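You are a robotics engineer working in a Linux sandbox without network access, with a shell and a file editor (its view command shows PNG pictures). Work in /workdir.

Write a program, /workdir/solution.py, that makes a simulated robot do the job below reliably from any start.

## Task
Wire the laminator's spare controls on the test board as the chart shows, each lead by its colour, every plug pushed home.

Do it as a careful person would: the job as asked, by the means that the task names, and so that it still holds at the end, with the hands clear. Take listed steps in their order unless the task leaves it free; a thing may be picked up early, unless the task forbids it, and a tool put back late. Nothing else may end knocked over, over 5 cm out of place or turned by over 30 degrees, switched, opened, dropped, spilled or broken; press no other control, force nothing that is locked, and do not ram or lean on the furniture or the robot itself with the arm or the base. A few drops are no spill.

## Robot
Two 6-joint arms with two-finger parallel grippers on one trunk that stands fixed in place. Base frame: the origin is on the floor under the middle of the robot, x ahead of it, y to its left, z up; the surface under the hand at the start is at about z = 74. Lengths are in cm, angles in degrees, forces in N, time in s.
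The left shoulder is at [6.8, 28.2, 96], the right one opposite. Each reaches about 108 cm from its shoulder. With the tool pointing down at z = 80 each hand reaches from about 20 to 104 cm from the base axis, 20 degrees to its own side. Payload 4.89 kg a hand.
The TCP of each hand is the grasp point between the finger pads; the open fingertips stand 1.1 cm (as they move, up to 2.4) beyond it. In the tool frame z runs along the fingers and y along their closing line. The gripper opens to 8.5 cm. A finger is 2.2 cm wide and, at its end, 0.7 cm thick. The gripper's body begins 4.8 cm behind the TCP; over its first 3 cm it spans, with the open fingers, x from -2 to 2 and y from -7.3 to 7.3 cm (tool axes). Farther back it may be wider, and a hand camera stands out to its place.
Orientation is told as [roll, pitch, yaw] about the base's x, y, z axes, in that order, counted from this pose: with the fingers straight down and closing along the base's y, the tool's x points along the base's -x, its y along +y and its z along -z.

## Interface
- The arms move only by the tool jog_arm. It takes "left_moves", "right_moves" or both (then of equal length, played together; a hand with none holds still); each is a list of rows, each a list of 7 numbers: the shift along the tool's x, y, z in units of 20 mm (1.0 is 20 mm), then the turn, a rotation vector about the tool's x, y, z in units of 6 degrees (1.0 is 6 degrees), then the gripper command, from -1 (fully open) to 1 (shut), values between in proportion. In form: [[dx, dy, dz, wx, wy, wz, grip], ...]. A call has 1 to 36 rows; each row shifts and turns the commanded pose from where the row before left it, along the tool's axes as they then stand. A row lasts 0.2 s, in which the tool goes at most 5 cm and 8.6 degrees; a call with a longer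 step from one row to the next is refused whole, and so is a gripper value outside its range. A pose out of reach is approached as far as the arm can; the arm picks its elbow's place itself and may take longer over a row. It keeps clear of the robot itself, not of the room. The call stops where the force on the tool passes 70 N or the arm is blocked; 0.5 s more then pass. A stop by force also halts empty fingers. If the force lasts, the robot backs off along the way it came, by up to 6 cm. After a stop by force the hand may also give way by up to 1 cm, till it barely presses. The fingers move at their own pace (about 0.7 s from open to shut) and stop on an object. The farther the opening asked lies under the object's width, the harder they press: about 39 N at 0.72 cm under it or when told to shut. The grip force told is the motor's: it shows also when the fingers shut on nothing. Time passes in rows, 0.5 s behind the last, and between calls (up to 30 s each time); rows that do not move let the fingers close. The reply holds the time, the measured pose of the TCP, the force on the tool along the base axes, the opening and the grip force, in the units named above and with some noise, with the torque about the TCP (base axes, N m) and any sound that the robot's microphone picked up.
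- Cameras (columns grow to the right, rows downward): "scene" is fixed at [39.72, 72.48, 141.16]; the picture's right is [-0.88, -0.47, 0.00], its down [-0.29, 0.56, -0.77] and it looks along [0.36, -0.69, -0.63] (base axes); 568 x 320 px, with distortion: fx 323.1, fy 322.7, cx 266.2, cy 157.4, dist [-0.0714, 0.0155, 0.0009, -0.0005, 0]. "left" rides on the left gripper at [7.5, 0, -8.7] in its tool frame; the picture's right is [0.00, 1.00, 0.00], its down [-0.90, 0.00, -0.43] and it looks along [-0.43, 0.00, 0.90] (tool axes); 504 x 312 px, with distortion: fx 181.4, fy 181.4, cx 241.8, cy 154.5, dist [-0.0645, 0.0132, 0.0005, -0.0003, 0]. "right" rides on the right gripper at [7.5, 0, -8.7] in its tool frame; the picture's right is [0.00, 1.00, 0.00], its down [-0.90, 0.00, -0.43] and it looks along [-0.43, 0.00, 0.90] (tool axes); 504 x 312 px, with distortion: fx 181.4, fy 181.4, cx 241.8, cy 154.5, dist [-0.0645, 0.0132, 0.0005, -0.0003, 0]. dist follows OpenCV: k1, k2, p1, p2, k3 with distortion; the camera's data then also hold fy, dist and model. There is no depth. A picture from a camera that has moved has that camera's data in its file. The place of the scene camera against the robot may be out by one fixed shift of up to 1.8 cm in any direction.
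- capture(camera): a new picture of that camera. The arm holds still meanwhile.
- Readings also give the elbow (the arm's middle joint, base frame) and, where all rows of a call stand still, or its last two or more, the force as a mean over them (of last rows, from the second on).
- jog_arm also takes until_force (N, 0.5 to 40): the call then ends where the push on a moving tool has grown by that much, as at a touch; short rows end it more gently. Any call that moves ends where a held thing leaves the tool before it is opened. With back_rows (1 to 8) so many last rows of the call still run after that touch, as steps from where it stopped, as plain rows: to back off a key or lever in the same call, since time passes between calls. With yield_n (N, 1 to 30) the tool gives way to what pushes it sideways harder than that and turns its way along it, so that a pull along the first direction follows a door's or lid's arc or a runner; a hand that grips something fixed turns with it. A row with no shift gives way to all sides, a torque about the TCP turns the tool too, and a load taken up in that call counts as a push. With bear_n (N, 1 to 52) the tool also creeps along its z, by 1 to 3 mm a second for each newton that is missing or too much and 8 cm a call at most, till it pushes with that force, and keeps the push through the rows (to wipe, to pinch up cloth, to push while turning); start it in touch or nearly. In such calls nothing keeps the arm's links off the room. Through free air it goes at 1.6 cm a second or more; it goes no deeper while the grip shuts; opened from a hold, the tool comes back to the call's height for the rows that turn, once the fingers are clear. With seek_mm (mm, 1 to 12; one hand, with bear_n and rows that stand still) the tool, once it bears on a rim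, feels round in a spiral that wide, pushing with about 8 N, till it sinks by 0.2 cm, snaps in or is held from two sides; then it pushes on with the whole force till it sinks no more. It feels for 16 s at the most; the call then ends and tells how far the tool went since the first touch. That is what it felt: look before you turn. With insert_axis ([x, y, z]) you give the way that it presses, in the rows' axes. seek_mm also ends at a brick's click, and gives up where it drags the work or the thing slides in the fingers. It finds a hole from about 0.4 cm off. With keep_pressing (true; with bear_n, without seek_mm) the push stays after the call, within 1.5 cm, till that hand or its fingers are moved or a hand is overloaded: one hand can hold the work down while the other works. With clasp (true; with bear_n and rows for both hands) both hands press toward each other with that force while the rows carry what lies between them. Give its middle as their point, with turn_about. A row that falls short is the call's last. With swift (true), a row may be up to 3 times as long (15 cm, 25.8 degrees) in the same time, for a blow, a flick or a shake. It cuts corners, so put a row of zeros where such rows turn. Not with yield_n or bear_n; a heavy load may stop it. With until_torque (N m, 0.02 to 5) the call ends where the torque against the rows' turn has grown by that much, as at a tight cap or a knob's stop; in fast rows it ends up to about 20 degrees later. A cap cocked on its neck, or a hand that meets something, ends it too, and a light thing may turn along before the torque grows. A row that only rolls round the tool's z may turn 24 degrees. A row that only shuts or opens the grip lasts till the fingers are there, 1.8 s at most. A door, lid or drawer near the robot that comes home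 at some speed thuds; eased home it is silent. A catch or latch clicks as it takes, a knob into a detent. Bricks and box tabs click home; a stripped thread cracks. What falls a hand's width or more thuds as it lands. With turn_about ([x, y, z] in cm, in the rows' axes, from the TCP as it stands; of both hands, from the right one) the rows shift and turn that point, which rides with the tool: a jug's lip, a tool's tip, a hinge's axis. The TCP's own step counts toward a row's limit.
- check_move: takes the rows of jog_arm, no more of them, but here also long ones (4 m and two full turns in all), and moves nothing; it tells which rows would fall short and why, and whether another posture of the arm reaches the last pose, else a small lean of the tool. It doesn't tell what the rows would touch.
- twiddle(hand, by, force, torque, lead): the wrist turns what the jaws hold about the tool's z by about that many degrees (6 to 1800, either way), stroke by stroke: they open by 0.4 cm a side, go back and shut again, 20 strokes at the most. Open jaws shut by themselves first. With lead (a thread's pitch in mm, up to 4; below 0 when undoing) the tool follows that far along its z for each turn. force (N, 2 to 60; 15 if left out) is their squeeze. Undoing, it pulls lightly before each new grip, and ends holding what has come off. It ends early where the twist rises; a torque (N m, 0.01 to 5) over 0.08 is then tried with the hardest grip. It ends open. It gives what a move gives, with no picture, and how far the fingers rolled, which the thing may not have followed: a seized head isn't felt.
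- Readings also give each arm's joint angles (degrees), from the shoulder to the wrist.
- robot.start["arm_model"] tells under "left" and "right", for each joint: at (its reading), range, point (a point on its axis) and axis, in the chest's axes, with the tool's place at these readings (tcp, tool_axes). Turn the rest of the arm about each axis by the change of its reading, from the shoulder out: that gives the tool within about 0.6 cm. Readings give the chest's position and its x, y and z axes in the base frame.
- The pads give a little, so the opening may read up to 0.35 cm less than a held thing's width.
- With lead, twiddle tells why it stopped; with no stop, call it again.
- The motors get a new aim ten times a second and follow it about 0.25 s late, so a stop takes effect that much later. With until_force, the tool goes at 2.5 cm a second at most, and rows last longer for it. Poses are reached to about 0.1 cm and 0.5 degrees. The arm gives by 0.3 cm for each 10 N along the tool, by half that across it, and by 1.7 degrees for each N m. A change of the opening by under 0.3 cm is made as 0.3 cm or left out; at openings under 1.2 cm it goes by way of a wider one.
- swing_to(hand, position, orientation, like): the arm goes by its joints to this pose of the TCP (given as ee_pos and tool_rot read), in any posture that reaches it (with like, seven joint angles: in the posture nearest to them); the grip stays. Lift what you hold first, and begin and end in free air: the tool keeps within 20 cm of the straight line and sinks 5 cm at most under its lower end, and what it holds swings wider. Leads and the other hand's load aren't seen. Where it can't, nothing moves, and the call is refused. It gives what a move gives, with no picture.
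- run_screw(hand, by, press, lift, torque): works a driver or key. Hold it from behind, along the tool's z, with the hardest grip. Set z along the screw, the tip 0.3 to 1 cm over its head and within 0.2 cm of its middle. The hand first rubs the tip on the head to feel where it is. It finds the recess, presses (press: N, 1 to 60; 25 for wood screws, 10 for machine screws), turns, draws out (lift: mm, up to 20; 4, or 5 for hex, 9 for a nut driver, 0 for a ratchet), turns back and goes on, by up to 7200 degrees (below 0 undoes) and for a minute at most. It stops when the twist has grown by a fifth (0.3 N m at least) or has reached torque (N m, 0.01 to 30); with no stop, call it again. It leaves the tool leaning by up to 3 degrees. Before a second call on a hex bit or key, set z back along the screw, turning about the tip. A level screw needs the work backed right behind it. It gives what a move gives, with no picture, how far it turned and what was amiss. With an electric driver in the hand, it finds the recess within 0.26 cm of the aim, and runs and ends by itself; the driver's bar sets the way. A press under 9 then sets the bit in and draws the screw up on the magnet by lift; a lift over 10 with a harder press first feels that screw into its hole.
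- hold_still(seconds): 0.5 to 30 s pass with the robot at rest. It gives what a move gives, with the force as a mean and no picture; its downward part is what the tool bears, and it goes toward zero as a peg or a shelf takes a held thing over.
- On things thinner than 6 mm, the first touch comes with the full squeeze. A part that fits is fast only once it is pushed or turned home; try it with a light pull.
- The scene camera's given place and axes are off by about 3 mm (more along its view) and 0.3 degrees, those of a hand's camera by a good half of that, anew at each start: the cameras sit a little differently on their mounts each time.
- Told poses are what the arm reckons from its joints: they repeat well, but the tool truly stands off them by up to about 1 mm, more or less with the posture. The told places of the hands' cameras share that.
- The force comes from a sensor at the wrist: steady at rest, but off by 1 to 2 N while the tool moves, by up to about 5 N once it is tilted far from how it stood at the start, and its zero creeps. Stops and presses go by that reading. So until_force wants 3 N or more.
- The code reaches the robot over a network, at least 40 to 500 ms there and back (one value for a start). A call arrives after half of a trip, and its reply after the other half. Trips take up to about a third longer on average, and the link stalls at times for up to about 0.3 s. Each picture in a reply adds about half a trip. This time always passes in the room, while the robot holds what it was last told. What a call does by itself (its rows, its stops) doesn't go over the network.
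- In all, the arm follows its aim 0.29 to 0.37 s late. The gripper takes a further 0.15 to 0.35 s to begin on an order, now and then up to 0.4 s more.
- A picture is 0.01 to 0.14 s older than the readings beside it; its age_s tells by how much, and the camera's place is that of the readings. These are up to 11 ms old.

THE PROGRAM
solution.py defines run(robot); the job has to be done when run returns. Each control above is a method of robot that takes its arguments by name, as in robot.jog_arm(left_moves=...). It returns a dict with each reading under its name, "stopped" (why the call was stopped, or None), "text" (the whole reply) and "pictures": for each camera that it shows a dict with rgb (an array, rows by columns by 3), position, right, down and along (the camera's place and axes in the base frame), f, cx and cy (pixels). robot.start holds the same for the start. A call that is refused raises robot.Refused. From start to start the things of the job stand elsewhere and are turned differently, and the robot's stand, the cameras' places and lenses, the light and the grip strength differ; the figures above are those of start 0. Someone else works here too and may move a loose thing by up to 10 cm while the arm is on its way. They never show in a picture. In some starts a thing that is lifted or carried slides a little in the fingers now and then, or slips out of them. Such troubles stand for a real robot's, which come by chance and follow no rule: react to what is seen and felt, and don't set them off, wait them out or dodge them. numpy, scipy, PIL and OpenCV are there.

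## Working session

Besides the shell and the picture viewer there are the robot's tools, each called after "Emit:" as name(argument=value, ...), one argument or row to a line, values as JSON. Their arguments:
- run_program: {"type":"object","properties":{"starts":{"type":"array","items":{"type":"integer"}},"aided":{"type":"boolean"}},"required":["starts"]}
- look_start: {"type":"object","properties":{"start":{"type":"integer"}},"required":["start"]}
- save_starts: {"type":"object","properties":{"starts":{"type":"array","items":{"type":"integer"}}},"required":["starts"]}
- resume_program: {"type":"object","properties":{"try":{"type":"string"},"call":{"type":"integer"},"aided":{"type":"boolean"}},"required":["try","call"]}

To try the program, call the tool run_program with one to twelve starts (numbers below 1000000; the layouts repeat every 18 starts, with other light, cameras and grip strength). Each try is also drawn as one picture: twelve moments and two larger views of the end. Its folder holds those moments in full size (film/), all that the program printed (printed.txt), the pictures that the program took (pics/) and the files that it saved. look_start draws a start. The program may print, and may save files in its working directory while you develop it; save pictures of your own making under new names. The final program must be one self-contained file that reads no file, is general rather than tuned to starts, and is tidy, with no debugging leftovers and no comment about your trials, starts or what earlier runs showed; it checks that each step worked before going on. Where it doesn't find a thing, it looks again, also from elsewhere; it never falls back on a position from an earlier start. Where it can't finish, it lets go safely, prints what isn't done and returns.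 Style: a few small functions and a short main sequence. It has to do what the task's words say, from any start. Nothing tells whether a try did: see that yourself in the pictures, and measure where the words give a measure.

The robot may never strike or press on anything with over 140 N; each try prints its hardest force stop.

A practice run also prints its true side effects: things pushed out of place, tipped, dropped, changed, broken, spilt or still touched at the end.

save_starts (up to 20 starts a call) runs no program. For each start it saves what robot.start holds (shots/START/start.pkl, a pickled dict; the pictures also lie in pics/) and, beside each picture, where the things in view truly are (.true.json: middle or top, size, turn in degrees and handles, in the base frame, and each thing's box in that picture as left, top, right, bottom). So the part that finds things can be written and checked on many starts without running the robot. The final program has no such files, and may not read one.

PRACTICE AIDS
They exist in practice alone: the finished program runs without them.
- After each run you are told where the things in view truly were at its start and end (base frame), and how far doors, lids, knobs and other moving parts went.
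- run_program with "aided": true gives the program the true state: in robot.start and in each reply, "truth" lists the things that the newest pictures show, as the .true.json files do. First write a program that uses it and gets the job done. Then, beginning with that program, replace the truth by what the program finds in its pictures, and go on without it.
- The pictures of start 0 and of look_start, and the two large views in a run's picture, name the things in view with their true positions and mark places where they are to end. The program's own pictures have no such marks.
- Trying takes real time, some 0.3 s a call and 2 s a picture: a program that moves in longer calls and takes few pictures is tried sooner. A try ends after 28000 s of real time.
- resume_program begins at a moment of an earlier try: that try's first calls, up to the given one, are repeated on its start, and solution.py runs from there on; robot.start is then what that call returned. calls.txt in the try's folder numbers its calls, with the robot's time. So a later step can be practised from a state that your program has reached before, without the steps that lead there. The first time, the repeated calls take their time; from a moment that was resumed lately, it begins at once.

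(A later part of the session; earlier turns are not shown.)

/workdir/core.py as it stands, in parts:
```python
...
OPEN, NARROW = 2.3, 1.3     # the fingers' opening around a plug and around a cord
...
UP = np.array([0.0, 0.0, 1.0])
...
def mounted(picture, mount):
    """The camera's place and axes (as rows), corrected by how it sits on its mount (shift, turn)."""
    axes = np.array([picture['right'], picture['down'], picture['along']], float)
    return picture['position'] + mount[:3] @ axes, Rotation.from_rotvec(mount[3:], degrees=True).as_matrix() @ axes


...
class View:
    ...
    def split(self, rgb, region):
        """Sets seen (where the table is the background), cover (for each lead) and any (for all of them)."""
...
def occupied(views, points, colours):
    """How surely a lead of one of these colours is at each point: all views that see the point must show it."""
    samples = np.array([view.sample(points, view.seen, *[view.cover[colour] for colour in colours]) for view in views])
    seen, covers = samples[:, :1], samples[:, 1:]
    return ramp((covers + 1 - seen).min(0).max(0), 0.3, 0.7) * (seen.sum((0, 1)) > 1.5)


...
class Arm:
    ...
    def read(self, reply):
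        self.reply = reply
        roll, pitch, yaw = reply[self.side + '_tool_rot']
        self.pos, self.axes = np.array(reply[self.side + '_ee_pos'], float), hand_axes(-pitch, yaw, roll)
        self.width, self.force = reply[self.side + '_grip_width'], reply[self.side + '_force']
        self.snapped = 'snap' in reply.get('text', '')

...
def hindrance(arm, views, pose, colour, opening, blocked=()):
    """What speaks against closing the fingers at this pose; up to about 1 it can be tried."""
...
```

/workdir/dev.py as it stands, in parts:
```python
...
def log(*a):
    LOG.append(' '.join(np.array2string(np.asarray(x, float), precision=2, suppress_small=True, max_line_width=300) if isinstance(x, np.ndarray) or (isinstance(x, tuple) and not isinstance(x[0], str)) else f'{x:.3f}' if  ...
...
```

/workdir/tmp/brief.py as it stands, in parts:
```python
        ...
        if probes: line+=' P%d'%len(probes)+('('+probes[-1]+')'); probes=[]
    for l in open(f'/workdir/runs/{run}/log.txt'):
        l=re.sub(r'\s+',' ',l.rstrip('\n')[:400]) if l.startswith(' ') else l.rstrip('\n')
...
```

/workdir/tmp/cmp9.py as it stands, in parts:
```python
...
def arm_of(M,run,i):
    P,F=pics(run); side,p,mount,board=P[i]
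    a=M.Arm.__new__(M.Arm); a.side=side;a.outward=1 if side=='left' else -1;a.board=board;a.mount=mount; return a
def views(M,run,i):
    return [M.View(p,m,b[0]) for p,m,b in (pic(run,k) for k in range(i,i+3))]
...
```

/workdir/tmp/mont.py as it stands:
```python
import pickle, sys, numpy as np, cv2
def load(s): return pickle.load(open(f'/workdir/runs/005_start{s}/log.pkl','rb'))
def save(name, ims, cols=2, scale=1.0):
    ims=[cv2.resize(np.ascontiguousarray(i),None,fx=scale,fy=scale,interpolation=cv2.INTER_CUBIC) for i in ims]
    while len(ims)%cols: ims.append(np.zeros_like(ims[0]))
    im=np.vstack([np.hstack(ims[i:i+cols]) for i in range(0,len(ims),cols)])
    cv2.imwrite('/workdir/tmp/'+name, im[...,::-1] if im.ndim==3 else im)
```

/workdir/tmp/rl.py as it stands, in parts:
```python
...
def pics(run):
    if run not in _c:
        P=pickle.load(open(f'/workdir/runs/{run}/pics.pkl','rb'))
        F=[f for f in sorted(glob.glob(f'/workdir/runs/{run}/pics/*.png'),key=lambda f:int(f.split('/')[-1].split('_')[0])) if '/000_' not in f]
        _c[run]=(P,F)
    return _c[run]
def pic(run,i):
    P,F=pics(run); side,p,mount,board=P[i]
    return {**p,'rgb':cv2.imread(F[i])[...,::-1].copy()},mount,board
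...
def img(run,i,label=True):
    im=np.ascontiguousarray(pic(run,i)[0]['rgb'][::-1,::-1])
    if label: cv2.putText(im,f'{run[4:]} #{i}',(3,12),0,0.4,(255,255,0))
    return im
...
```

Emit:
run_program(
  starts=[82,109,110,119,120,121,122,123,124,125,126,127],
)

```text
start 82: the program ran to its end; ended at 1688 s after 710 calls; force stops 0; side effects: none; picture: runs/031_start82/film.png
truly, at the start (base frame, cm): blue lead middle [70.0, 31.5, 74.3]; blue plug middle [80.6, 33.0, 74.7], turned -97.0 degrees; blue plug middle [79.9, 27.5, 74.7], turned -97.0 degrees; purple lead middle [61.4, 38.0, 74.2]; purple plug middle [71.0, 42.8, 74.7], turned -78.0 degrees; purple plug middle [72.1, 37.4, 74.7], turned -78.0 degrees; red lead middle [66.5, 4.8, 74.6]; red plug middle [74.6, 9.9, 74.8], turned 132.0 degrees; red plug middle [76.6, 5.8, 74.7], turned 90.0 degrees; orange lead middle [68.3, 15.5, 74.3]; orange plug middle [77.8, 19.9, 74.7], turned -81.0 degrees; orange plug middle [78.7, 14.3, 74.7], turned -81.0 degrees; white lead middle [59.8, -17.8, 74.1]; white plug middle [68.2, -11.5, 74.7], turned -69.0 degrees; white plug middle [70.3, -16.7, 74.7], turned -69.0 degrees; yellow lead middle [69.9, -3.6, 74.3]
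truly, at the end (base frame, cm): blue lead middle [75.7, 38.4, 76.1]; blue plug middle [85.9, 41.7, 77.9], turned -90.0 degrees; blue plug middle [85.9, 35.3, 78.0], turned -90.0 degrees; purple lead middle [75.9, 24.8, 76.2]; purple plug middle [85.8, 30.5, 77.9], turned -90.0 degrees; purple plug middle [85.9, 19.3, 78.0], turned -90.0 degrees; red lead middle [76.2, 19.4, 76.3]; red plug middle [85.6, 13.0, 78.0], turned 90.0 degrees; red plug middle [85.6, 25.7, 77.9], turned 90.0 degrees; orange lead middle [75.9, 2.5, 76.1]; orange plug middle [85.6, 8.2, 78.0], turned -91.0 degrees; orange plug middle [85.6, -3.0, 78.0], turned -90.0 degrees; white lead middle [77.3, -7.8, 76.4]; white plug middle [85.6, 3.4, 78.0], turned -90.0 degrees; white plug middle [85.6, -19.0, 78.0], turned -91.0 degrees; yellow lead middle [76.4, -15.8, 76.0]
fails 0 probes 16 grasps 20 caught 0

start 109: the program ran to its end; ended at 1624 s after 728 calls; force stops 0; side effects: none; picture: runs/031_start109/film.png
truly, at the start (base frame, cm): blue lead middle [70.4, 29.6, 74.3]; blue plug middle [81.0, 33.0, 74.7], turned -97.0 degrees; blue plug middle [80.3, 27.4, 74.7], turned -97.0 degrees; purple lead middle [61.9, 33.4, 74.3]; purple plug middle [70.8, 39.4, 74.7], turned -71.0 degrees; purple plug middle [72.6, 34.1, 74.7], turned -71.0 degrees; red lead middle [68.6, 7.0, 74.3]; red plug middle [78.6, 10.3, 74.7], turned -87.0 degrees; red plug middle [78.9, 4.7, 74.7], turned -87.0 degrees; orange lead middle [71.7, 15.8, 74.3]; orange plug middle [81.4, 19.5, 74.7], turned -84.0 degrees; orange plug middle [82.0, 14.0, 74.7], turned -84.0 degrees; white lead middle [72.5, -9.8, 74.3]; white plug middle [82.5, -13.5, 74.7], turned -124.0 degrees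; white plug middle [79.1, -17.9, 74.7], turned -126.0 degrees; yellow lead middle [70.4, -0.3, 74.6]
truly, at the end (base frame, cm): blue lead middle [76.0, 36.7, 76.1]; blue plug middle [85.8, 41.7, 78.0], turned -90.0 degrees; blue plug middle [85.9, 35.3, 78.0], turned -90.0 degrees; purple lead middle [75.9, 24.9, 76.1]; purple plug middle [85.8, 30.5, 77.9], turned -90.0 degrees; purple plug middle [85.9, 19.3, 78.0], turned -90.0 degrees; red lead middle [76.0, 19.3, 76.0]; red plug middle [85.6, 25.7, 78.0], turned -90.0 degrees; red plug middle [85.6, 13.0, 77.9], turned -90.0 degrees; orange lead middle [75.9, 2.5, 76.1]; orange plug middle [85.6, 8.2, 78.0], turned -90.0 degrees; orange plug middle [85.6, -3.0, 78.0], turned -90.0 degrees; white lead middle [77.3, -8.0, 76.6]; white plug middle [85.6, 3.3, 78.0], turned -90.0 degrees; white plug middle [85.6, -19.0, 78.0], turned -91.0 degrees; yellow lead middle [79.8, -15.5, 78.1]
fails 1 probes 18 grasps 20 caught 0

start 110: the program ran to its end; ended at 1571 s after 707 calls; force stops 0; side effects: none; picture: runs/031_start110/film.png
truly, at the start (base frame, cm): blue lead middle [65.2, 34.8, 74.5]; blue plug middle [75.3, 31.1, 74.7], turned -121.0 degrees; blue plug middle [72.3, 26.7, 74.7], turned -126.0 degrees; purple lead middle [71.9, 39.0, 74.3]; purple plug middle [82.3, 41.7, 74.7], turned -91.0 degrees; purple plug middle [82.2, 36.1, 74.7], turned -92.0 degrees; red lead middle [66.5, 7.7, 74.3]; red plug middle [76.7, 10.1, 74.7], turned -93.0 degrees; red plug middle [76.5, 4.5, 74.7], turned -93.0 degrees; orange lead middle [67.0, 16.8, 74.3]; orange plug middle [76.4, 21.4, 74.7], turned -79.0 degrees; orange plug middle [77.5, 15.9, 74.7], turned -79.0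 degrees; white lead middle [62.9, -9.0, 74.3]; white plug middle [72.6, -4.0, 74.7], turned -77.0 degrees; white plug middle [73.3, -10.9, 74.7], turned -84.0 degrees; yellow lead middle [70.5, -3.6, 74.3]
truly, at the end (base frame, cm): blue lead middle [75.7, 38.4, 76.1]; blue plug middle [85.9, 41.7, 78.0], turned -90.0 degrees; blue plug middle [85.9, 35.3, 78.0], turned -90.0 degrees; purple lead middle [75.9, 24.9, 76.1]; purple plug middle [85.9, 30.5, 78.0], turned -90.0 degrees; purple plug middle [85.8, 19.3, 78.0], turned -90.0 degrees; red lead middle [76.0, 19.4, 76.0]; red plug middle [85.6, 25.7, 78.0], turned -90.0 degrees; red plug middle [85.6, 13.0, 78.0], turned -90.0 degrees; orange lead middle [75.9, 2.5, 76.1]; orange plug middle [85.6, 8.2, 78.0], turned -90.0 degrees; orange plug middle [85.6, -3.0, 78.0], turned -90.0 degrees; white lead middle [77.3, -7.8, 76.4]; white plug middle [85.6, 3.4, 78.0], turned -90.0 degrees; white plug middle [85.6, -19.0, 78.0], turned -91.0 degrees; yellow lead middle [76.4, -15.8, 76.0]
fails 0 probes 16 grasps 20 caught 0

start 119: the program ran to its end; ended at 1378 s after 722 calls; force stops 0; side effects: none; picture: runs/031_start119/film.png
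truly, at the start (base frame, cm): blue lead middle [66.5, 27.4, 74.3]; blue plug middle [77.0, 29.4, 74.7], turned -94.0 degrees; blue plug middle [76.6, 23.8, 74.7], turned -94.0 degrees; purple lead middle [64.3, 37.9, 74.3]; purple plug middle [73.8, 42.8, 74.7], turned -78.0 degrees; purple plug middle [75.0, 37.3, 74.7], turned -78.0 degrees; red lead middle [66.2, 9.3, 74.4]; red plug middle [76.6, 8.8, 74.7], turned -106.0 degrees; red plug middle [75.2, 4.0, 74.7], turned -107.0 degrees; orange lead middle [64.7, 16.2, 74.3]; orange plug middle [74.9, 19.5, 74.7], turned -87.0 degrees; orange plug middle [74.5, 14.5, 74.7], turned -80.0 degrees; white lead middle [63.9, -13.2, 74.3]; white plug middle [74.4, -12.8, 74.7], turned -103.0 degrees; white plug middle [73.1, -18.2, 74.7], turned -103.0 degrees; yellow lead middle [71.5, -8.8, 74.3]
truly, at the end (base frame, cm): blue lead middle [75.7, 38.4, 76.0]; blue plug middle [85.8, 41.7, 77.9], turned -90.0 degrees; blue plug middle [85.9, 35.3, 78.0], turned -90.0 degrees; purple lead middle [75.9, 24.9, 76.1]; purple plug middle [85.9, 30.5, 78.0], turned -90.0 degrees; purple plug middle [85.8, 19.3, 78.0], turned -90.0 degrees; red lead middle [76.0, 19.3, 75.9]; red plug middle [85.6, 25.7, 77.9], turned -90.0 degrees; red plug middle [85.6, 13.0, 77.9], turned -90.0 degrees; orange lead middle [75.9, 2.5, 76.1]; orange plug middle [85.6, 8.2, 78.0], turned -90.0 degrees; orange plug middle [85.6, -3.0, 78.0], turned -90.0 degrees; white lead middle [77.3, -7.8, 76.4]; white plug middle [85.6, 3.3, 78.0], turned -90.0 degrees; white plug middle [85.6, -19.0, 78.0], turned -91.0 degrees; yellow lead middle [76.5, -14.9, 76.1]
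fails 0 probes 18 grasps 21 caught 0

start 120: the program ran to its end; ended at 1722 s after 726 calls; force stops 0; side effects: none; picture: runs/031_start120/film.png
truly, at the start (base frame, cm): blue lead middle [72.4, 35.3, 74.3]; blue plug middle [82.4, 31.3, 74.7], turned -127.0 degrees; blue plug middle [79.0, 26.8, 74.7], turned -127.0 degrees; purple lead middle [63.4, 38.9, 74.3]; purple plug middle [74.0, 40.4, 74.7], turned -98.0 degrees; purple plug middle [73.3, 35.0, 74.7], turned -96.0 degrees; red lead middle [70.1, 8.2, 74.6]; red plug middle [80.5, 9.7, 74.7], turned -94.0 degrees; red plug middle [79.9, 4.2, 74.7], turned -100.0 degrees; orange lead middle [69.9, 11.5, 74.3]; orange plug middle [77.3, 18.7, 74.7], turned -61.0 degrees; orange plug middle [80.2, 14.0, 74.7], turned -62.0 degrees; white lead middle [64.9, -18.9, 74.3]; white plug middle [73.6, -12.9, 74.7], turned -71.0 degrees; white plug middle [75.4, -18.1, 74.7], turned -71.0 degrees; yellow lead middle [69.9, 1.6, 74.5]
truly, at the end (base frame, cm): blue lead middle [75.7, 38.4, 76.0]; blue plug middle [85.9, 41.7, 78.0], turned -90.0 degrees; blue plug middle [85.9, 35.3, 78.0], turned -90.0 degrees; purple lead middle [75.9, 24.9, 76.1]; purple plug middle [85.8, 30.5, 78.0], turned -90.0 degrees; purple plug middle [85.9, 19.3, 78.0], turned -90.0 degrees; red lead middle [76.0, 19.3, 75.9]; red plug middle [85.6, 25.7, 77.9], turned -90.0 degrees; red plug middle [85.6, 13.0, 78.0], turned -90.0 degrees; orange lead middle [75.9, 2.5, 76.0]; orange plug middle [85.6, 8.1, 78.0], turned -90.0 degrees; orange plug middle [85.6, -3.0, 78.0], turned -90.0 degrees; white lead middle [77.5, -7.1, 76.4]; white plug middle [85.6, 3.4, 78.0], turned -90.0 degrees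; white plug middle [85.6, -18.9, 78.0], turned -91.0 degrees; yellow lead middle [76.4, -15.8, 76.0]
fails 0 probes 16 grasps 20 caught 0

start 121: the program ran to its end; ended at 1524 s after 726 calls; force stops 0; side effects: none; picture: runs/031_start121/film.png
truly, at the start (base frame, cm): blue lead middle [62.8, 26.8, 74.3]; blue plug middle [73.2, 29.8, 74.7], turned -89.0 degrees; blue plug middle [73.3, 24.2, 74.7], turned -89.0 degrees; purple lead middle [71.7, 46.3, 74.3]; purple plug middle [82.2, 44.7, 74.7], turned -114.0 degrees; purple plug middle [80.0, 39.6, 74.7], turned -114.0 degrees; red lead middle [70.6, -0.2, 74.4]; red plug middle [77.8, 7.5, 74.7], turned -59.0 degrees; red plug middle [80.7, 2.7, 74.7], turned -58.0 degrees; orange lead middle [69.5, 15.3, 74.3]; orange plug middle [79.5, 18.5, 74.7], turned -88.0 degrees; orange plug middle [79.7, 12.9, 74.7], turned -88.0 degrees; white lead middle [64.3, -17.2, 74.3]; white plug middle [74.0, -13.1, 74.7], turned -82.0 degrees; white plug middle [74.7, -18.6, 74.7], turned -82.0 degrees; yellow lead middle [69.2, -4.9, 74.4]
truly, at the end (base frame, cm): blue lead middle [75.7, 38.5, 76.0]; blue plug middle [85.8, 41.7, 77.9], turned -90.0 degrees; blue plug middle [85.8, 35.3, 78.0], turned -90.0 degrees; purple lead middle [75.9, 24.8, 76.1]; purple plug middle [85.9, 30.5, 78.0], turned -90.0 degrees; purple plug middle [85.8, 19.3, 78.0], turned -90.0 degrees; red lead middle [76.0, 19.2, 76.0]; red plug middle [85.6, 25.7, 78.0], turned -90.0 degrees; red plug middle [85.6, 13.0, 78.0], turned -90.0 degrees; orange lead middle [75.9, 2.5, 76.0]; orange plug middle [85.6, 8.2, 77.9], turned -90.0 degrees; orange plug middle [85.6, -3.0, 78.0], turned -90.0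 degrees; white lead middle [77.4, -7.3, 76.4]; white plug middle [85.6, 3.4, 78.0], turned -90.0 degrees; white plug middle [85.6, -18.9, 78.0], turned -91.0 degrees; yellow lead middle [76.4, -15.8, 76.0]
fails 0 probes 16 grasps 20 caught 0

start 122: the program ran to its end; ended at 1574 s after 713 calls; force stops 0; side effects: none; picture: runs/031_start122/film.png
truly, at the start (base frame, cm): blue lead middle [61.5, 24.8, 74.2]; blue plug middle [70.5, 30.6, 74.7], turned -72.0 degrees; blue plug middle [72.2, 25.3, 74.7], turned -72.0 degrees; purple lead middle [69.3, 36.9, 74.3]; purple plug middle [78.1, 42.9, 74.7], turned -71.0 degrees; purple plug middle [80.0, 37.6, 74.7], turned -71.0 degrees; red lead middle [71.9, 6.8, 74.3]; red plug middle [82.1, 9.7, 74.7], turned -90.0 degrees; red plug middle [81.8, 4.1, 74.7], turned -89.0 degrees; orange lead middle [64.0, 7.6, 74.4]; orange plug middle [73.9, 11.1, 74.7], turned -84.0 degrees; orange plug middle [74.2, 5.9, 74.7], turned -86.0 degrees; white lead middle [65.5, -13.1, 74.3]; white plug middle [76.0, -14.1, 74.7], turned -111.0 degrees; white plug middle [74.0, -19.3, 74.7], turned -111.0 degrees; yellow lead middle [71.3, -4.1, 74.3]
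truly, at the end (base frame, cm): blue lead middle [75.7, 38.4, 76.1]; blue plug middle [85.9, 41.7, 78.0], turned -90.0 degrees; blue plug middle [85.8, 35.3, 78.0], turned -90.0 degrees; purple lead middle [75.9, 24.9, 76.1]; purple plug middle [85.8, 30.5, 78.0], turned -90.0 degrees; purple plug middle [85.8, 19.3, 78.0], turned -90.0 degrees; red lead middle [76.0, 19.1, 76.0]; red plug middle [85.6, 25.7, 78.0], turned -90.0 degrees; red plug middle [85.6, 13.0, 78.0], turned -90.0 degrees; orange lead middle [75.9, 2.5, 76.1]; orange plug middle [85.6, 8.2, 78.0], turned -90.0 degrees; orange plug middle [85.6, -3.0, 78.0], turned -90.0 degrees; white lead middle [77.3, -7.8, 76.4]; white plug middle [85.6, 3.4, 78.0], turned -90.0 degrees; white plug middle [85.6, -19.0, 78.0], turned -91.0 degrees; yellow lead middle [76.4, -15.8, 76.1]
fails 0 probes 18 grasps 20 caught 0

start 123: the program ran to its end; ended at 1682 s after 688 calls; force stops 0; side effects: none; picture: runs/031_start123/film.png
truly, at the start (base frame, cm): blue lead middle [61.4, 20.5, 74.2]; blue plug middle [71.5, 23.6, 74.7], turned -90.0 degrees; blue plug middle [72.0, 18.5, 74.7], turned -87.0 degrees; purple lead middle [59.8, 40.9, 74.2]; purple plug middle [70.4, 42.5, 74.7], turned -97.0 degrees; purple plug middle [69.8, 36.9, 74.7], turned -97.0 degrees; red lead middle [67.7, 3.5, 74.3]; red plug middle [76.4, 9.5, 74.7], turned -71.0 degrees; red plug middle [78.2, 4.2, 74.7], turned -71.0 degrees; orange lead middle [67.5, 19.5, 74.5]; orange plug middle [78.8, 21.4, 74.7], turned -92.0 degrees; orange plug middle [75.9, 14.2, 74.7], turned -100.0 degrees; white lead middle [62.9, -12.7, 74.3]; white plug middle [73.4, -11.2, 74.7], turned -97.0 degrees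; white plug middle [72.6, -16.8, 74.7], turned -97.0 degrees; yellow lead middle [72.3, -5.0, 74.3]
truly, at the end (base frame, cm): blue lead middle [75.8, 37.7, 76.1]; blue plug middle [85.9, 41.7, 78.0], turned -90.0 degrees; blue plug middle [85.8, 35.3, 78.0], turned -90.0 degrees; purple lead middle [75.9, 24.9, 76.1]; purple plug middle [85.8, 30.5, 78.0], turned -90.0 degrees; purple plug middle [85.8, 19.3, 78.0], turned -90.0 degrees; red lead middle [76.0, 19.4, 76.0]; red plug middle [85.6, 25.7, 77.9], turned -90.0 degrees; red plug middle [85.6, 13.0, 78.0], turned -90.0 degrees; orange lead middle [75.9, 2.5, 76.0]; orange plug middle [85.6, 8.1, 78.0], turned -90.0 degrees; orange plug middle [85.6, -3.0, 78.0], turned -90.0 degrees; white lead middle [77.3, -7.9, 76.4]; white plug middle [85.6, 3.3, 78.0], turned -90.0 degrees; white plug middle [85.6, -19.0, 78.0], turned -91.0 degrees; yellow lead middle [76.4, -15.8, 76.0]
fails 0 probes 16 grasps 20 caught 0

start 124: the program ran to its end; ended at 1456 s after 707 calls; force stops 0; side effects: none; picture: runs/031_start124/film.png
truly, at the start (base frame, cm): blue lead middle [68.1, 31.7, 74.3]; blue plug middle [78.7, 30.1, 74.7], turned -113.0 degrees; blue plug middle [76.5, 25.0, 74.7], turned -113.0 degrees; purple lead middle [66.3, 40.9, 74.3]; purple plug middle [76.0, 45.6, 74.7], turned -79.0 degrees; purple plug middle [77.0, 40.1, 74.7], turned -79.0 degrees; red lead middle [67.9, 13.1, 74.6]; red plug middle [77.9, 10.2, 74.8], turned -124.0 degrees; red plug middle [75.1, 5.1, 74.7], turned -122.0 degrees; orange lead middle [68.0, 14.0, 74.3]; orange plug middle [75.6, 20.2, 74.7], turned -74.0 degrees; orange plug middle [79.2, 14.9, 74.7], turned -72.0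 degrees; white lead middle [61.2, -9.8, 74.2]; white plug middle [70.4, -4.7, 74.7], turned -76.0 degrees; white plug middle [71.7, -10.1, 74.7], turned -76.0 degrees; yellow lead middle [72.6, -5.1, 74.3]
truly, at the end (base frame, cm): blue lead middle [75.7, 38.5, 76.1]; blue plug middle [85.8, 41.7, 78.0], turned -90.0 degrees; blue plug middle [85.8, 35.3, 78.0], turned -90.0 degrees; purple lead middle [75.9, 24.9, 76.1]; purple plug middle [85.8, 30.5, 78.0], turned -90.0 degrees; purple plug middle [85.8, 19.4, 78.0], turned -90.0 degrees; red lead middle [76.0, 19.4, 76.0]; red plug middle [85.6, 25.7, 78.0], turned -90.0 degrees; red plug middle [85.6, 13.0, 78.0], turned -90.0 degrees; orange lead middle [75.9, 2.5, 76.1]; orange plug middle [85.6, 8.2, 78.0], turned -90.0 degrees; orange plug middle [85.6, -3.0, 78.0], turned -90.0 degrees; white lead middle [77.3, -7.8, 76.4]; white plug middle [85.6, 3.4, 78.0], turned -90.0 degrees; white plug middle [85.6, -18.9, 78.0], turned -91.0 degrees; yellow lead middle [76.4, -15.8, 76.1]
fails 0 probes 16 grasps 20 caught 0

start 125: the program ran to its end; ended at 1486 s after 737 calls; force stops 0; side effects: none; picture: runs/031_start125/film.png
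truly, at the start (base frame, cm): blue lead middle [70.7, 30.6, 74.3]; blue plug middle [81.4, 29.8, 74.7], turned -109.0 degrees; blue plug middle [79.6, 24.5, 74.7], turned -109.0 degrees; purple lead middle [69.7, 40.9, 74.3]; purple plug middle [79.6, 45.0, 74.7], turned -82.0 degrees; purple plug middle [80.3, 39.5, 74.7], turned -82.0 degrees; red lead middle [66.3, 4.3, 74.3]; red plug middle [76.1, 7.9, 74.7], turned -86.0 degrees; red plug middle [76.6, 2.3, 74.7], turned -86.0 degrees; orange lead middle [70.2, 18.5, 74.3]; orange plug middle [80.5, 20.0, 74.7], turned -97.0 degrees; orange plug middle [79.9, 14.5, 74.7], turned -97.0 degrees; white lead middle [64.3, -20.8, 74.3]; white plug middle [72.5, -14.2, 74.7], turned -66.0 degrees; white plug middle [74.8, -19.3, 74.7], turned -66.0 degrees; yellow lead middle [71.9, -9.2, 74.3]
truly, at the end (base frame, cm): blue lead middle [75.7, 38.4, 76.1]; blue plug middle [85.9, 41.7, 78.0], turned -90.0 degrees; blue plug middle [85.9, 35.3, 78.0], turned -90.0 degrees; purple lead middle [75.9, 24.9, 76.1]; purple plug middle [85.8, 30.5, 78.0], turned -90.0 degrees; purple plug middle [85.8, 19.3, 78.0], turned -90.0 degrees; red lead middle [76.0, 19.3, 76.0]; red plug middle [85.6, 25.7, 78.0], turned -90.0 degrees; red plug middle [85.6, 13.0, 78.0], turned -90.0 degrees; orange lead middle [76.0, 2.5, 76.0]; orange plug middle [85.6, 8.1, 78.0], turned -90.0 degrees; orange plug middle [85.6, -3.0, 78.0], turned -90.0 degrees; white lead middle [77.3, -7.9, 76.4]; white plug middle [85.6, 3.4, 78.0], turned -90.0 degrees; white plug middle [85.6, -19.0, 78.0], turned -90.0 degrees; yellow lead middle [76.4, -15.7, 76.1]
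fails 0 probes 16 grasps 21 caught 0

start 126: the program ran to its end; ended at 1392 s after 715 calls; force stops 0; side effects: none; picture: runs/031_start126/film.png
truly, at the start (base frame, cm): blue lead middle [69.6, 33.0, 74.3]; blue plug middle [80.1, 30.6, 74.7], turned -118.0 degrees; blue plug middle [77.5, 25.7, 74.7], turned -118.0 degrees; purple lead middle [64.0, 43.4, 74.3]; purple plug middle [74.6, 43.5, 74.7], turned -104.0 degrees; purple plug middle [73.2, 38.0, 74.7], turned -104.0 degrees; red lead middle [67.4, 5.9, 74.3]; red plug middle [77.6, 8.2, 74.7], turned -93.0 degrees; red plug middle [77.3, 2.6, 74.7], turned -93.0 degrees; orange lead middle [71.5, 13.1, 74.3]; orange plug middle [81.1, 17.3, 74.7], turned -82.0 degrees; orange plug middle [81.9, 11.7, 74.7], turned -82.0 degrees; white lead middle [64.6, -9.2, 74.4]; white plug middle [74.7, -11.4, 74.7], turned -116.0 degrees; white plug middle [72.5, -16.5, 74.7], turned -120.0 degrees; yellow lead middle [65.6, -4.0, 74.4]
truly, at the end (base frame, cm): blue lead middle [75.7, 38.4, 76.1]; blue plug middle [85.9, 41.7, 78.0], turned -90.0 degrees; blue plug middle [85.9, 35.3, 78.0], turned -90.0 degrees; purple lead middle [75.9, 24.8, 76.1]; purple plug middle [85.9, 30.5, 78.0], turned -90.0 degrees; purple plug middle [85.8, 19.3, 78.0], turned -90.0 degrees; red lead middle [76.0, 19.4, 76.0]; red plug middle [85.6, 25.7, 77.9], turned -90.0 degrees; red plug middle [85.6, 13.0, 78.0], turned -90.0 degrees; orange lead middle [75.9, 2.5, 76.0]; orange plug middle [85.6, 8.2, 78.0], turned -90.0 degrees; orange plug middle [85.6, -3.0, 78.0], turned -90.0 degrees; white lead middle [77.3, -7.8, 76.4]; white plug middle [85.6, 3.3, 78.0], turned -90.0 degrees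; white plug middle [85.6, -19.0, 77.9], turned -91.0 degrees; yellow lead middle [76.4, -15.9, 76.0]
fails 0 probes 16 grasps 21 caught 0

start 127: the program ran to its end; ended at 1922 s after 994 calls; force stops 0; side effects: none; picture: runs/031_start127/film.png
truly, at the start (base frame, cm): blue lead middle [70.4, 29.6, 74.3]; blue plug middle [81.0, 33.0, 74.7], turned -97.0 degrees; blue plug middle [80.3, 27.4, 74.7], turned -97.0 degrees; purple lead middle [61.9, 33.4, 74.3]; purple plug middle [70.8, 39.4, 74.7], turned -71.0 degrees; purple plug middle [72.6, 34.1, 74.7], turned -71.0 degrees; red lead middle [68.6, 7.0, 74.3]; red plug middle [78.6, 10.3, 74.7], turned -87.0 degrees; red plug middle [78.9, 4.7, 74.7], turned -87.0 degrees; orange lead middle [71.7, 15.8, 74.3]; orange plug middle [81.4, 19.5, 74.7], turned -84.0 degrees; orange plug middle [82.0, 14.0, 74.7], turned -84.0 degrees; white lead middle [72.5, -9.8, 74.3]; white plug middle [82.5, -13.5, 74.7], turned -124.0 degrees; white plug middle [79.1, -17.9, 74.7], turned -126.0 degrees; yellow lead middle [70.4, -0.3, 74.6]
truly, at the end (base frame, cm): blue lead middle [76.0, 36.8, 76.1]; blue plug middle [85.9, 41.7, 78.0], turned -90.0 degrees; blue plug middle [85.9, 35.3, 78.0], turned -90.0 degrees; purple lead middle [75.9, 24.9, 76.1]; purple plug middle [85.9, 30.5, 78.0], turned -90.0 degrees; purple plug middle [85.8, 19.3, 78.0], turned -90.0 degrees; red lead middle [76.0, 19.3, 76.0]; red plug middle [85.6, 25.7, 78.0], turned -90.0 degrees; red plug middle [85.6, 13.0, 77.9], turned -90.0 degrees; orange lead middle [75.9, 2.5, 76.1]; orange plug middle [85.6, 8.2, 78.0], turned -90.0 degrees; orange plug middle [85.6, -3.0, 78.0], turned -90.0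 degrees; white lead middle [77.4, -7.8, 76.1]; white plug middle [85.6, 3.3, 78.0], turned -90.0 degrees; white plug middle [85.6, -19.0, 78.0], turned -91.0 degrees; yellow lead middle [81.0, -12.5, 77.5]
fails 11 probes 21 grasps 20 caught 0
```

```bash
cd /workdir && python tmp/brief.py 031_start127 031_start109 | grep -E '^(=|yel|A-yel)' | cut -c1-260; cd tmp; cat > v127.py <<'EOF'
from rl import *
import re
run='031_start127'
L=open(f'/workdir/runs/{run}/log.txt').read()
ids=[int(x) for x in re.findall(r"\nyellow \[.*\n +pic (\d+)",L)]
ims=[]
for i in ids[:14]:
    i=min((i,i+2),key=lambda k:abs(pic(run,k)[0]['position'][1]+8))
    im=img(run,i)[105:312,70:434].copy(); cv2.putText(im,f'#{i}',(3,200),0,0.4,(255,255,255)); ims.append(im)
n=len(pics(run)[0]); i=min(range(n-8,n),key=lambda k:abs(pic(run,k)[0]['position'][1]+12)); ims.append(img(run,i)[105:312,70:434])
save('v127.png',ims,3,1.5)
EOF
python v127.py
```

```text
===== 031_start127
A-yel t312 #41
A-yel t521 #68
yel2 t636 #86 c[0.3] (80,1 z0.8 y17 p5) h0.0 s w1.36 s P3(0,-1 d0.62) push28:0.8 push40! s
yel1 t705 #92 CORDNone[7.3]@(72,-31 y9) s pw0.27 s LAID[1.79, 4.45, 0.13]
yel1 t743 #95 CORDNone[7.0]@(72,-28 y12) s pw0.00 FAIL pinch
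yel1 t772 #98 CORD5[6.6]@(78,-20 y77) s dz0.4 FAIL pinch
yel1 t801 #101 CORDNone[6.6]@(79,-26 y-14) s pw0.00 FAIL pinch
yel1 t832 #104 CORDNone[7.0]@(70,-28 y-5) pw0.00 FAIL pinch
yel1 t861 #107 CORD4[5.5]@(77,-19 y89) s dz0.5 FAIL pinch
yel1 t891 #110 c[6.2] (78,-15 z0.8 y80 p-8) h1.5
yel1 t906 #116 CORDNone[6.7]@(81,-27 y-9) s pw0.00 FAIL pinch
yel1 t936 #119 CORDNone[7.5]@(82,-27 y-1) s pw0.00 FAIL pinch s
yel1 t964 #122 c[8.6] (78,-15 z0.9 y80 p-7) h1.7
yel1 t978 #128 CORDNone[9.1]@(78,-18 y88) s dz0.5 FAIL pinch
yel1 t1650 #221 c[2.3] (78,-16 z0.8 y80 p-1) h6.2
yel1 t1665 #227 CORD4[3.7]@(77,-20 y85) s dz0.5 FAIL pinch
yel1 t1696 #230 CORDNone[7.1]@(71,-29 y5) s pw0.00 FAIL pinch
yel1 t1727 #233 CORD4[4.5]@(77,-18 y89) s dz0.5 FAIL pinch
yel1 t1757 #236 c[5.2] (78,-15 z0.9 y74 p0) h9.4
yel1 t1772 #242 CORD7[5.7]@(77,-21 y75) s pw0.27 to(72,-16 y0 r3.7) laid
yel1 t1820 #245 c[0.3] (63,-16 z0.6 y-135 p1) h0.1 w1.41 s P1(0,0 d0.74) push28! s checks 0.2/.04 0.3/.04 0.1/.03 0.1/.04 0.2/.03 0.2/.03 0.1/.04 0.1/.03 -0.2/.05 -0.5/.11 0.1/.04 0.0/.05 0.2/.05 0.0/.05 0.1/.04 0.0/.06
===== 031_start109
A-yel t345 #41
A-yel t580 #68
yel2 t717 #86 c[0.3] (80,1 z0.8 y19 p6) h0.0 w1.39 s P3(0,-1 d0.64) push28:0.92 push40! s
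yel1 t793 #92 CORDNone[6.1]@(69,-28 y67) pw0.00 FAIL pinch
yel1 t827 #95 CORD4[5.4]@(77,-20 y92) s dz0.3 pw0.31 to(77,-10 y0 r4.3) laid
yel1 t878 #98 c[0.3] (76,-8 z0.7 y42 p1) h0.0 w1.39 s P1(0,0 d0.90) push28! s
```

View /workdir/tmp/v127.png

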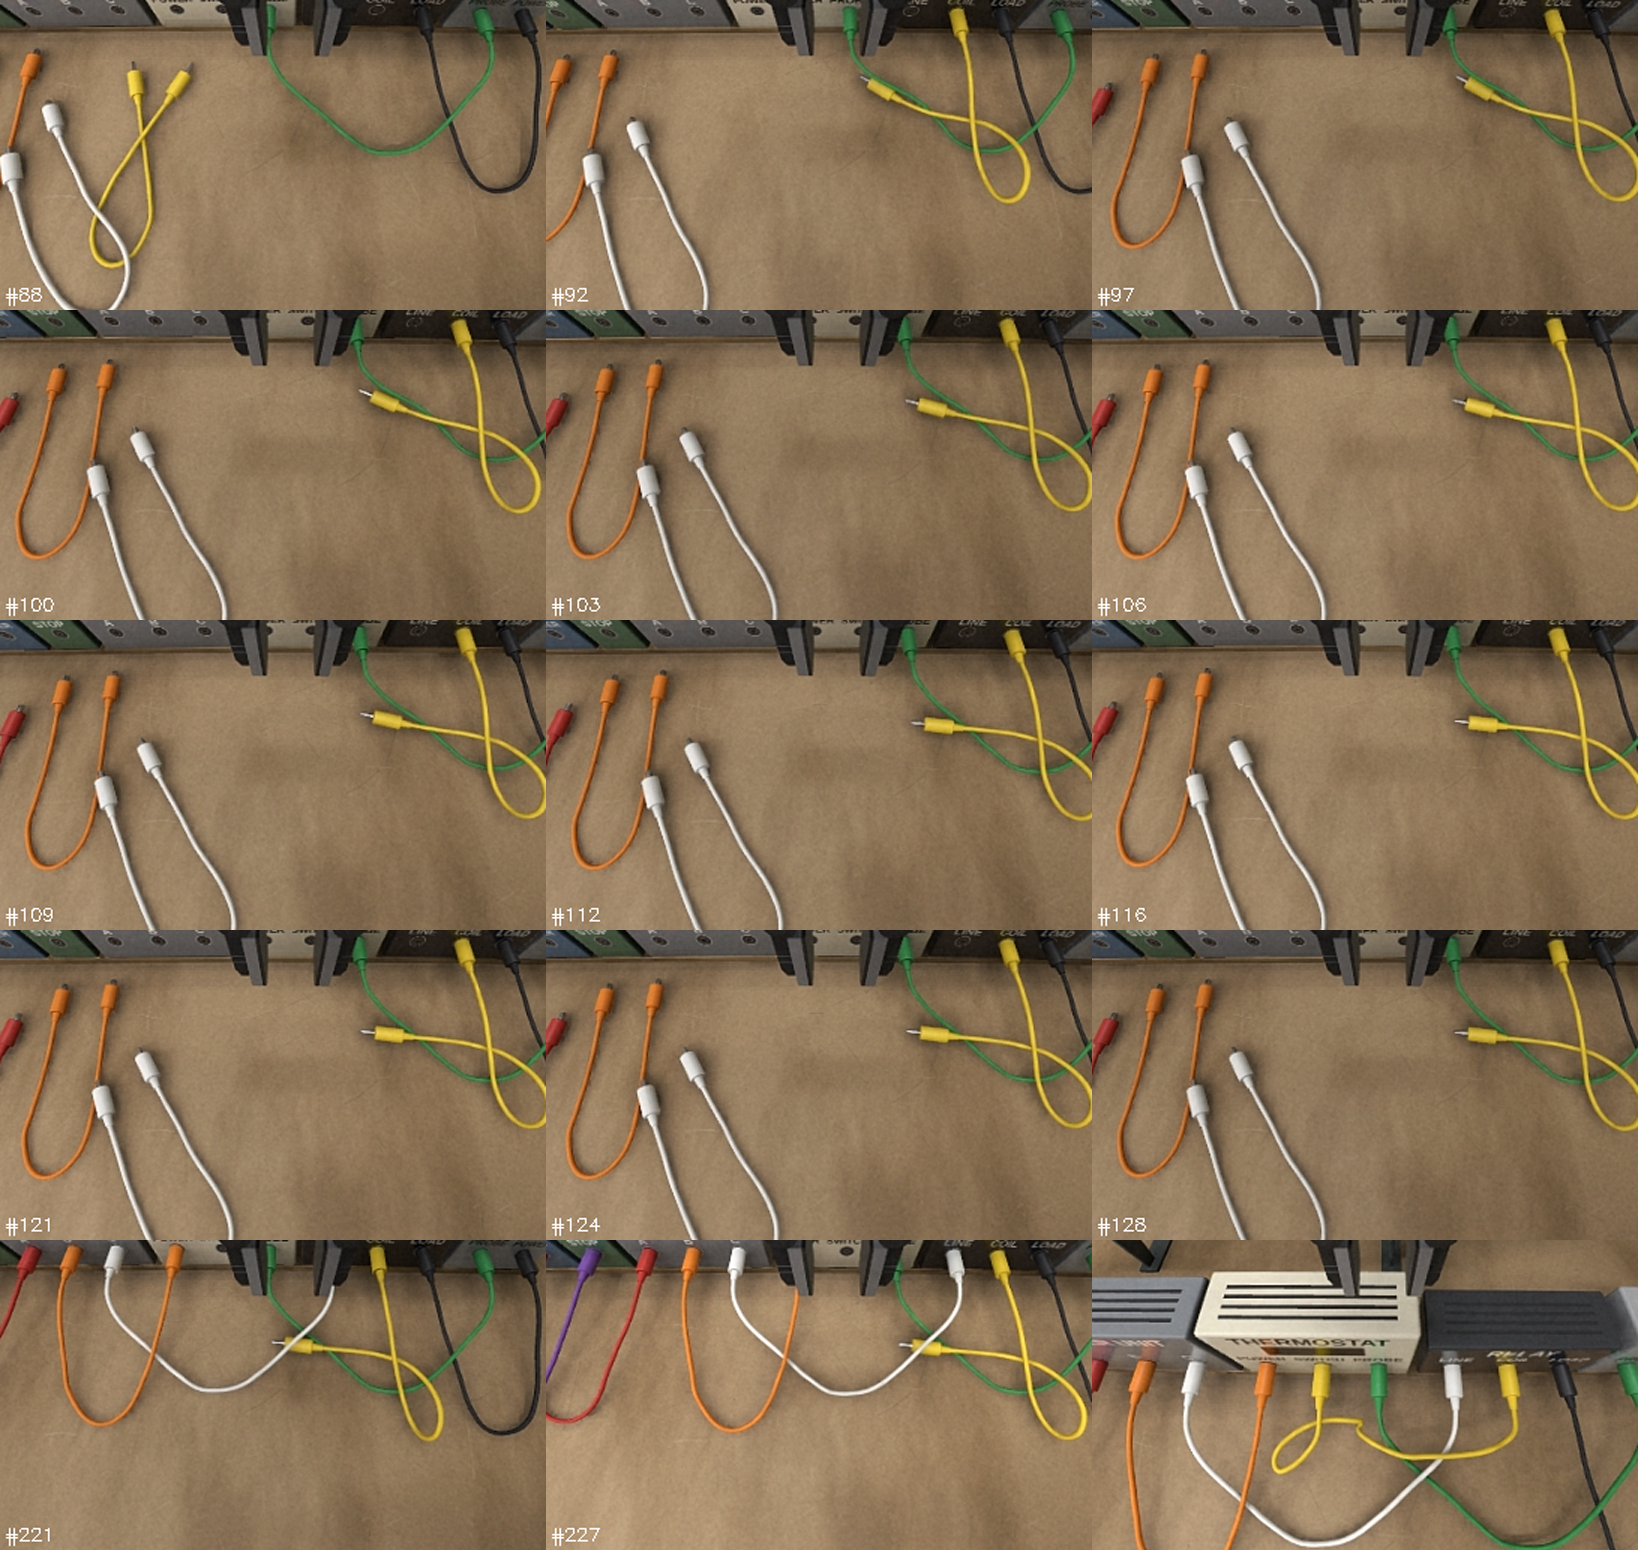

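```bash
cd /workdir/tmp && cat > pinch_stats.py <<'EOF'
from cmp9 import *
import os
def one(run):
    out=[];last=0
    L=open(f'/workdir/runs/{run}/log.txt').read().splitlines()
    for n,l in enumerate(L):
        m=re.match(r'(\w+) \[\'',l)
        if m: col=m.group(1)
        if l.startswith('aside'): col=l.split()[1]
        if l.startswith('    pic'): last=int(l.split()[1])
        if l.startswith('  crowd'): body=float(l.split()[1])
        if l.startswith('  hold') and '[' in l and run!='023_start82':
            pose=np.array(re.search(r'\[(.*?)\]',l).group(1).split(),float); back=l.split(']')[1].split()[0]
            if back=='0': continue
            V=views(new,run,last-2)
            there=occupied(V, pose[:3] - np.outer([0.5, 0.3, 0.1], UP), [col]).max()
            h=hindrance(arm_of(new,run,last),V,pose,col,NARROW)
            ok=not any('FAILED pinch' in x for x in L[n:n+7])
            out.append(f'{run} #{last-2} {col} back {back} cost {l.split()[1]} there {there:.2f} h {h:.2f} body {body:.1f} {"OK" if ok else "--"}')
    return out
if __name__=='__main__':
    runs=sorted(r for r in os.listdir('/workdir/runs') if r[:3] in('023','031'))
    print('\n'.join(sum(Pool(2).map(one,runs),[])))
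EOF
python pinch_stats.py; cd ..; grep -E ' (70[45]|77[12])\.[0-9] s' runs/031_start127/calls.txt;  grep -E ' 78[45]\.[0-9] s' runs/023_start109/calls.txt; grep -E '^yellow' runs/031_start127/log.txt | head -4; grep -E '^yellow' runs/023_start109/log.txt | head -2
```

```text
023_start100 #107 white back 4 cost 1.342 there 1.00 h 0.07 body 2.7 OK
023_start100 #134 red back 7 cost 1.558 there 1.00 h 0.05 body 2.9 OK
023_start109 #92 yellow back None cost 7.246 there 0.00 h 0.07 body 15.1 --
023_start109 #101 yellow back 5 cost 4.525 there 1.00 h 1.64 body 6.8 OK
023_start109 #104 yellow back None cost 6.404 there 0.00 h 0.00 body 10.3 --
023_start109 #107 yellow back None cost 6.383 there 0.00 h 0.01 body 10.0 --
023_start109 #110 yellow back None cost 6.415 there 0.00 h 0.01 body 9.4 --
023_start109 #113 yellow back None cost 7.261 there 1.00 h 1.25 body 10.2 --
023_start109 #116 yellow back 7 cost 3.084 there 1.00 h 0.72 body 7.1 --
023_start109 #119 yellow back 9 cost 5.195 there 1.00 h 1.75 body 5.0 --
023_start109 #122 yellow back None cost 6.607 there 0.83 h 0.89 body 6.7 --
023_start109 #125 yellow back 4 cost 5.933 there 0.86 h 2.23 body 10.8 OK
023_start110 #107 white back 4 cost 1.337 there 1.00 h 0.07 body 3.0 OK
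023_start111 #32 white back 4 cost 1.210 there 1.00 h 0.01 body 1.7 OK
023_start81 #116 orange back 9 cost 1.834 there 1.00 h 0.07 body 3.9 OK
023_start81 #119 orange back 4 cost 1.259 there 1.00 h 0.03 body 4.4 OK
023_start81 #128 orange back 8 cost 1.632 there 1.00 h 0.02 body 20.7 OK
023_start81 #137 orange back 4 cost 1.230 there 1.00 h 0.02 body 2.5 OK
023_start81 #140 orange back 6 cost 1.422 there 1.00 h 0.01 body 2.5 OK
023_start81 #143 orange back 7 cost 1.536 there 1.00 h 0.02 body 2.5 OK
023_start81 #146 orange back 8 cost 1.653 there 1.00 h 0.03 body 2.5 OK
023_start81 #149 orange back 9 cost 2.439 there 1.00 h 0.12 body 2.5 OK
031_start109 #92 yellow back None cost 6.078 there 1.00 h 0.66 body 8.2 --
031_start109 #95 yellow back 4 cost 5.362 there 1.00 h 2.07 body 8.7 OK
031_start110 #107 white back 4 cost 1.359 there 1.00 h 0.07 body 3.1 OK
031_start120 #107 white back 9 cost 4.276 there 1.00 h 1.31 body 5.3 OK
031_start120 #110 white back 9 cost 2.436 there 1.00 h 0.36 body 2.3 OK
031_start121 #107 white back 9 cost 4.250 there 1.00 h 1.29 body 7.2 OK
031_start121 #155 purple back 4 cost 1.375 there 1.00 h 0.08 body 2.7 OK
031_start122 #107 white back 6 cost 3.721 there 1.00 h 1.20 body 6.5 OK
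031_start124 #107 white back 4 cost 1.337 there 1.00 h 0.07 body 2.8 OK
031_start125 #104 orange back 7 cost 1.579 there 1.00 h 0.10 body 1.3 OK
031_start127 #92 yellow back None cost 7.336 there 0.00 h 0.05 body 17.2 OK
031_start127 #95 yellow back None cost 6.956 there 0.00 h 0.01 body 7.9 --
031_start127 #98 yellow back 5 cost 6.565 there 0.89 h 2.44 body 10.9 --
031_start127 #101 yellow back None cost 6.586 there 0.00 h 0.02 body 8.2 --
031_start127 #104 yellow back None cost 7.003 there 0.00 h 0.01 body 8.4 --
031_start127 #107 yellow back 4 cost 5.506 there 0.94 h 2.07 body 7.3 --
031_start127 #116 yellow back None cost 6.671 there 0.00 h 0.02 body 7.4 --
031_start127 #119 yellow back None cost 7.521 there 0.00 h 0.35 body 7.7 --
031_start127 #128 yellow back None cost 9.107 there 1.00 h 2.66 body 10.2 --
031_start127 #140 white back 4 cost 2.173 there 1.00 h 0.49 body 2.0 OK
031_start127 #227 yellow back 4 cost 3.707 there 0.82 h 1.06 body 8.2 --
031_start127 #230 yellow back None cost 7.093 there 0.00 h 0.09 body 6.9 --
031_start127 #233 yellow back 4 cost 4.466 there 0.66 h 1.30 body 4.9 --
031_start127 #242 yellow back 7 cost 5.675 there 1.00 h 2.07 body 7.8 OK
031_start82 #131 red back 7 cost 1.565 there 1.00 h 0.03 body 1.9 OK
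334 705.9 s jog_arm
365 772.3 s jog_arm
334 785.9 s jog_arm
yellow ['thermostat switch', 'relay coil'] 636.100
yellow ['thermostat switch'] 705.900
yellow ['thermostat switch'] 743.000
yellow ['thermostat switch'] 772.300
yellow ['thermostat switch', 'relay coil'] 708.700
yellow ['thermostat switch'] 785.900
```

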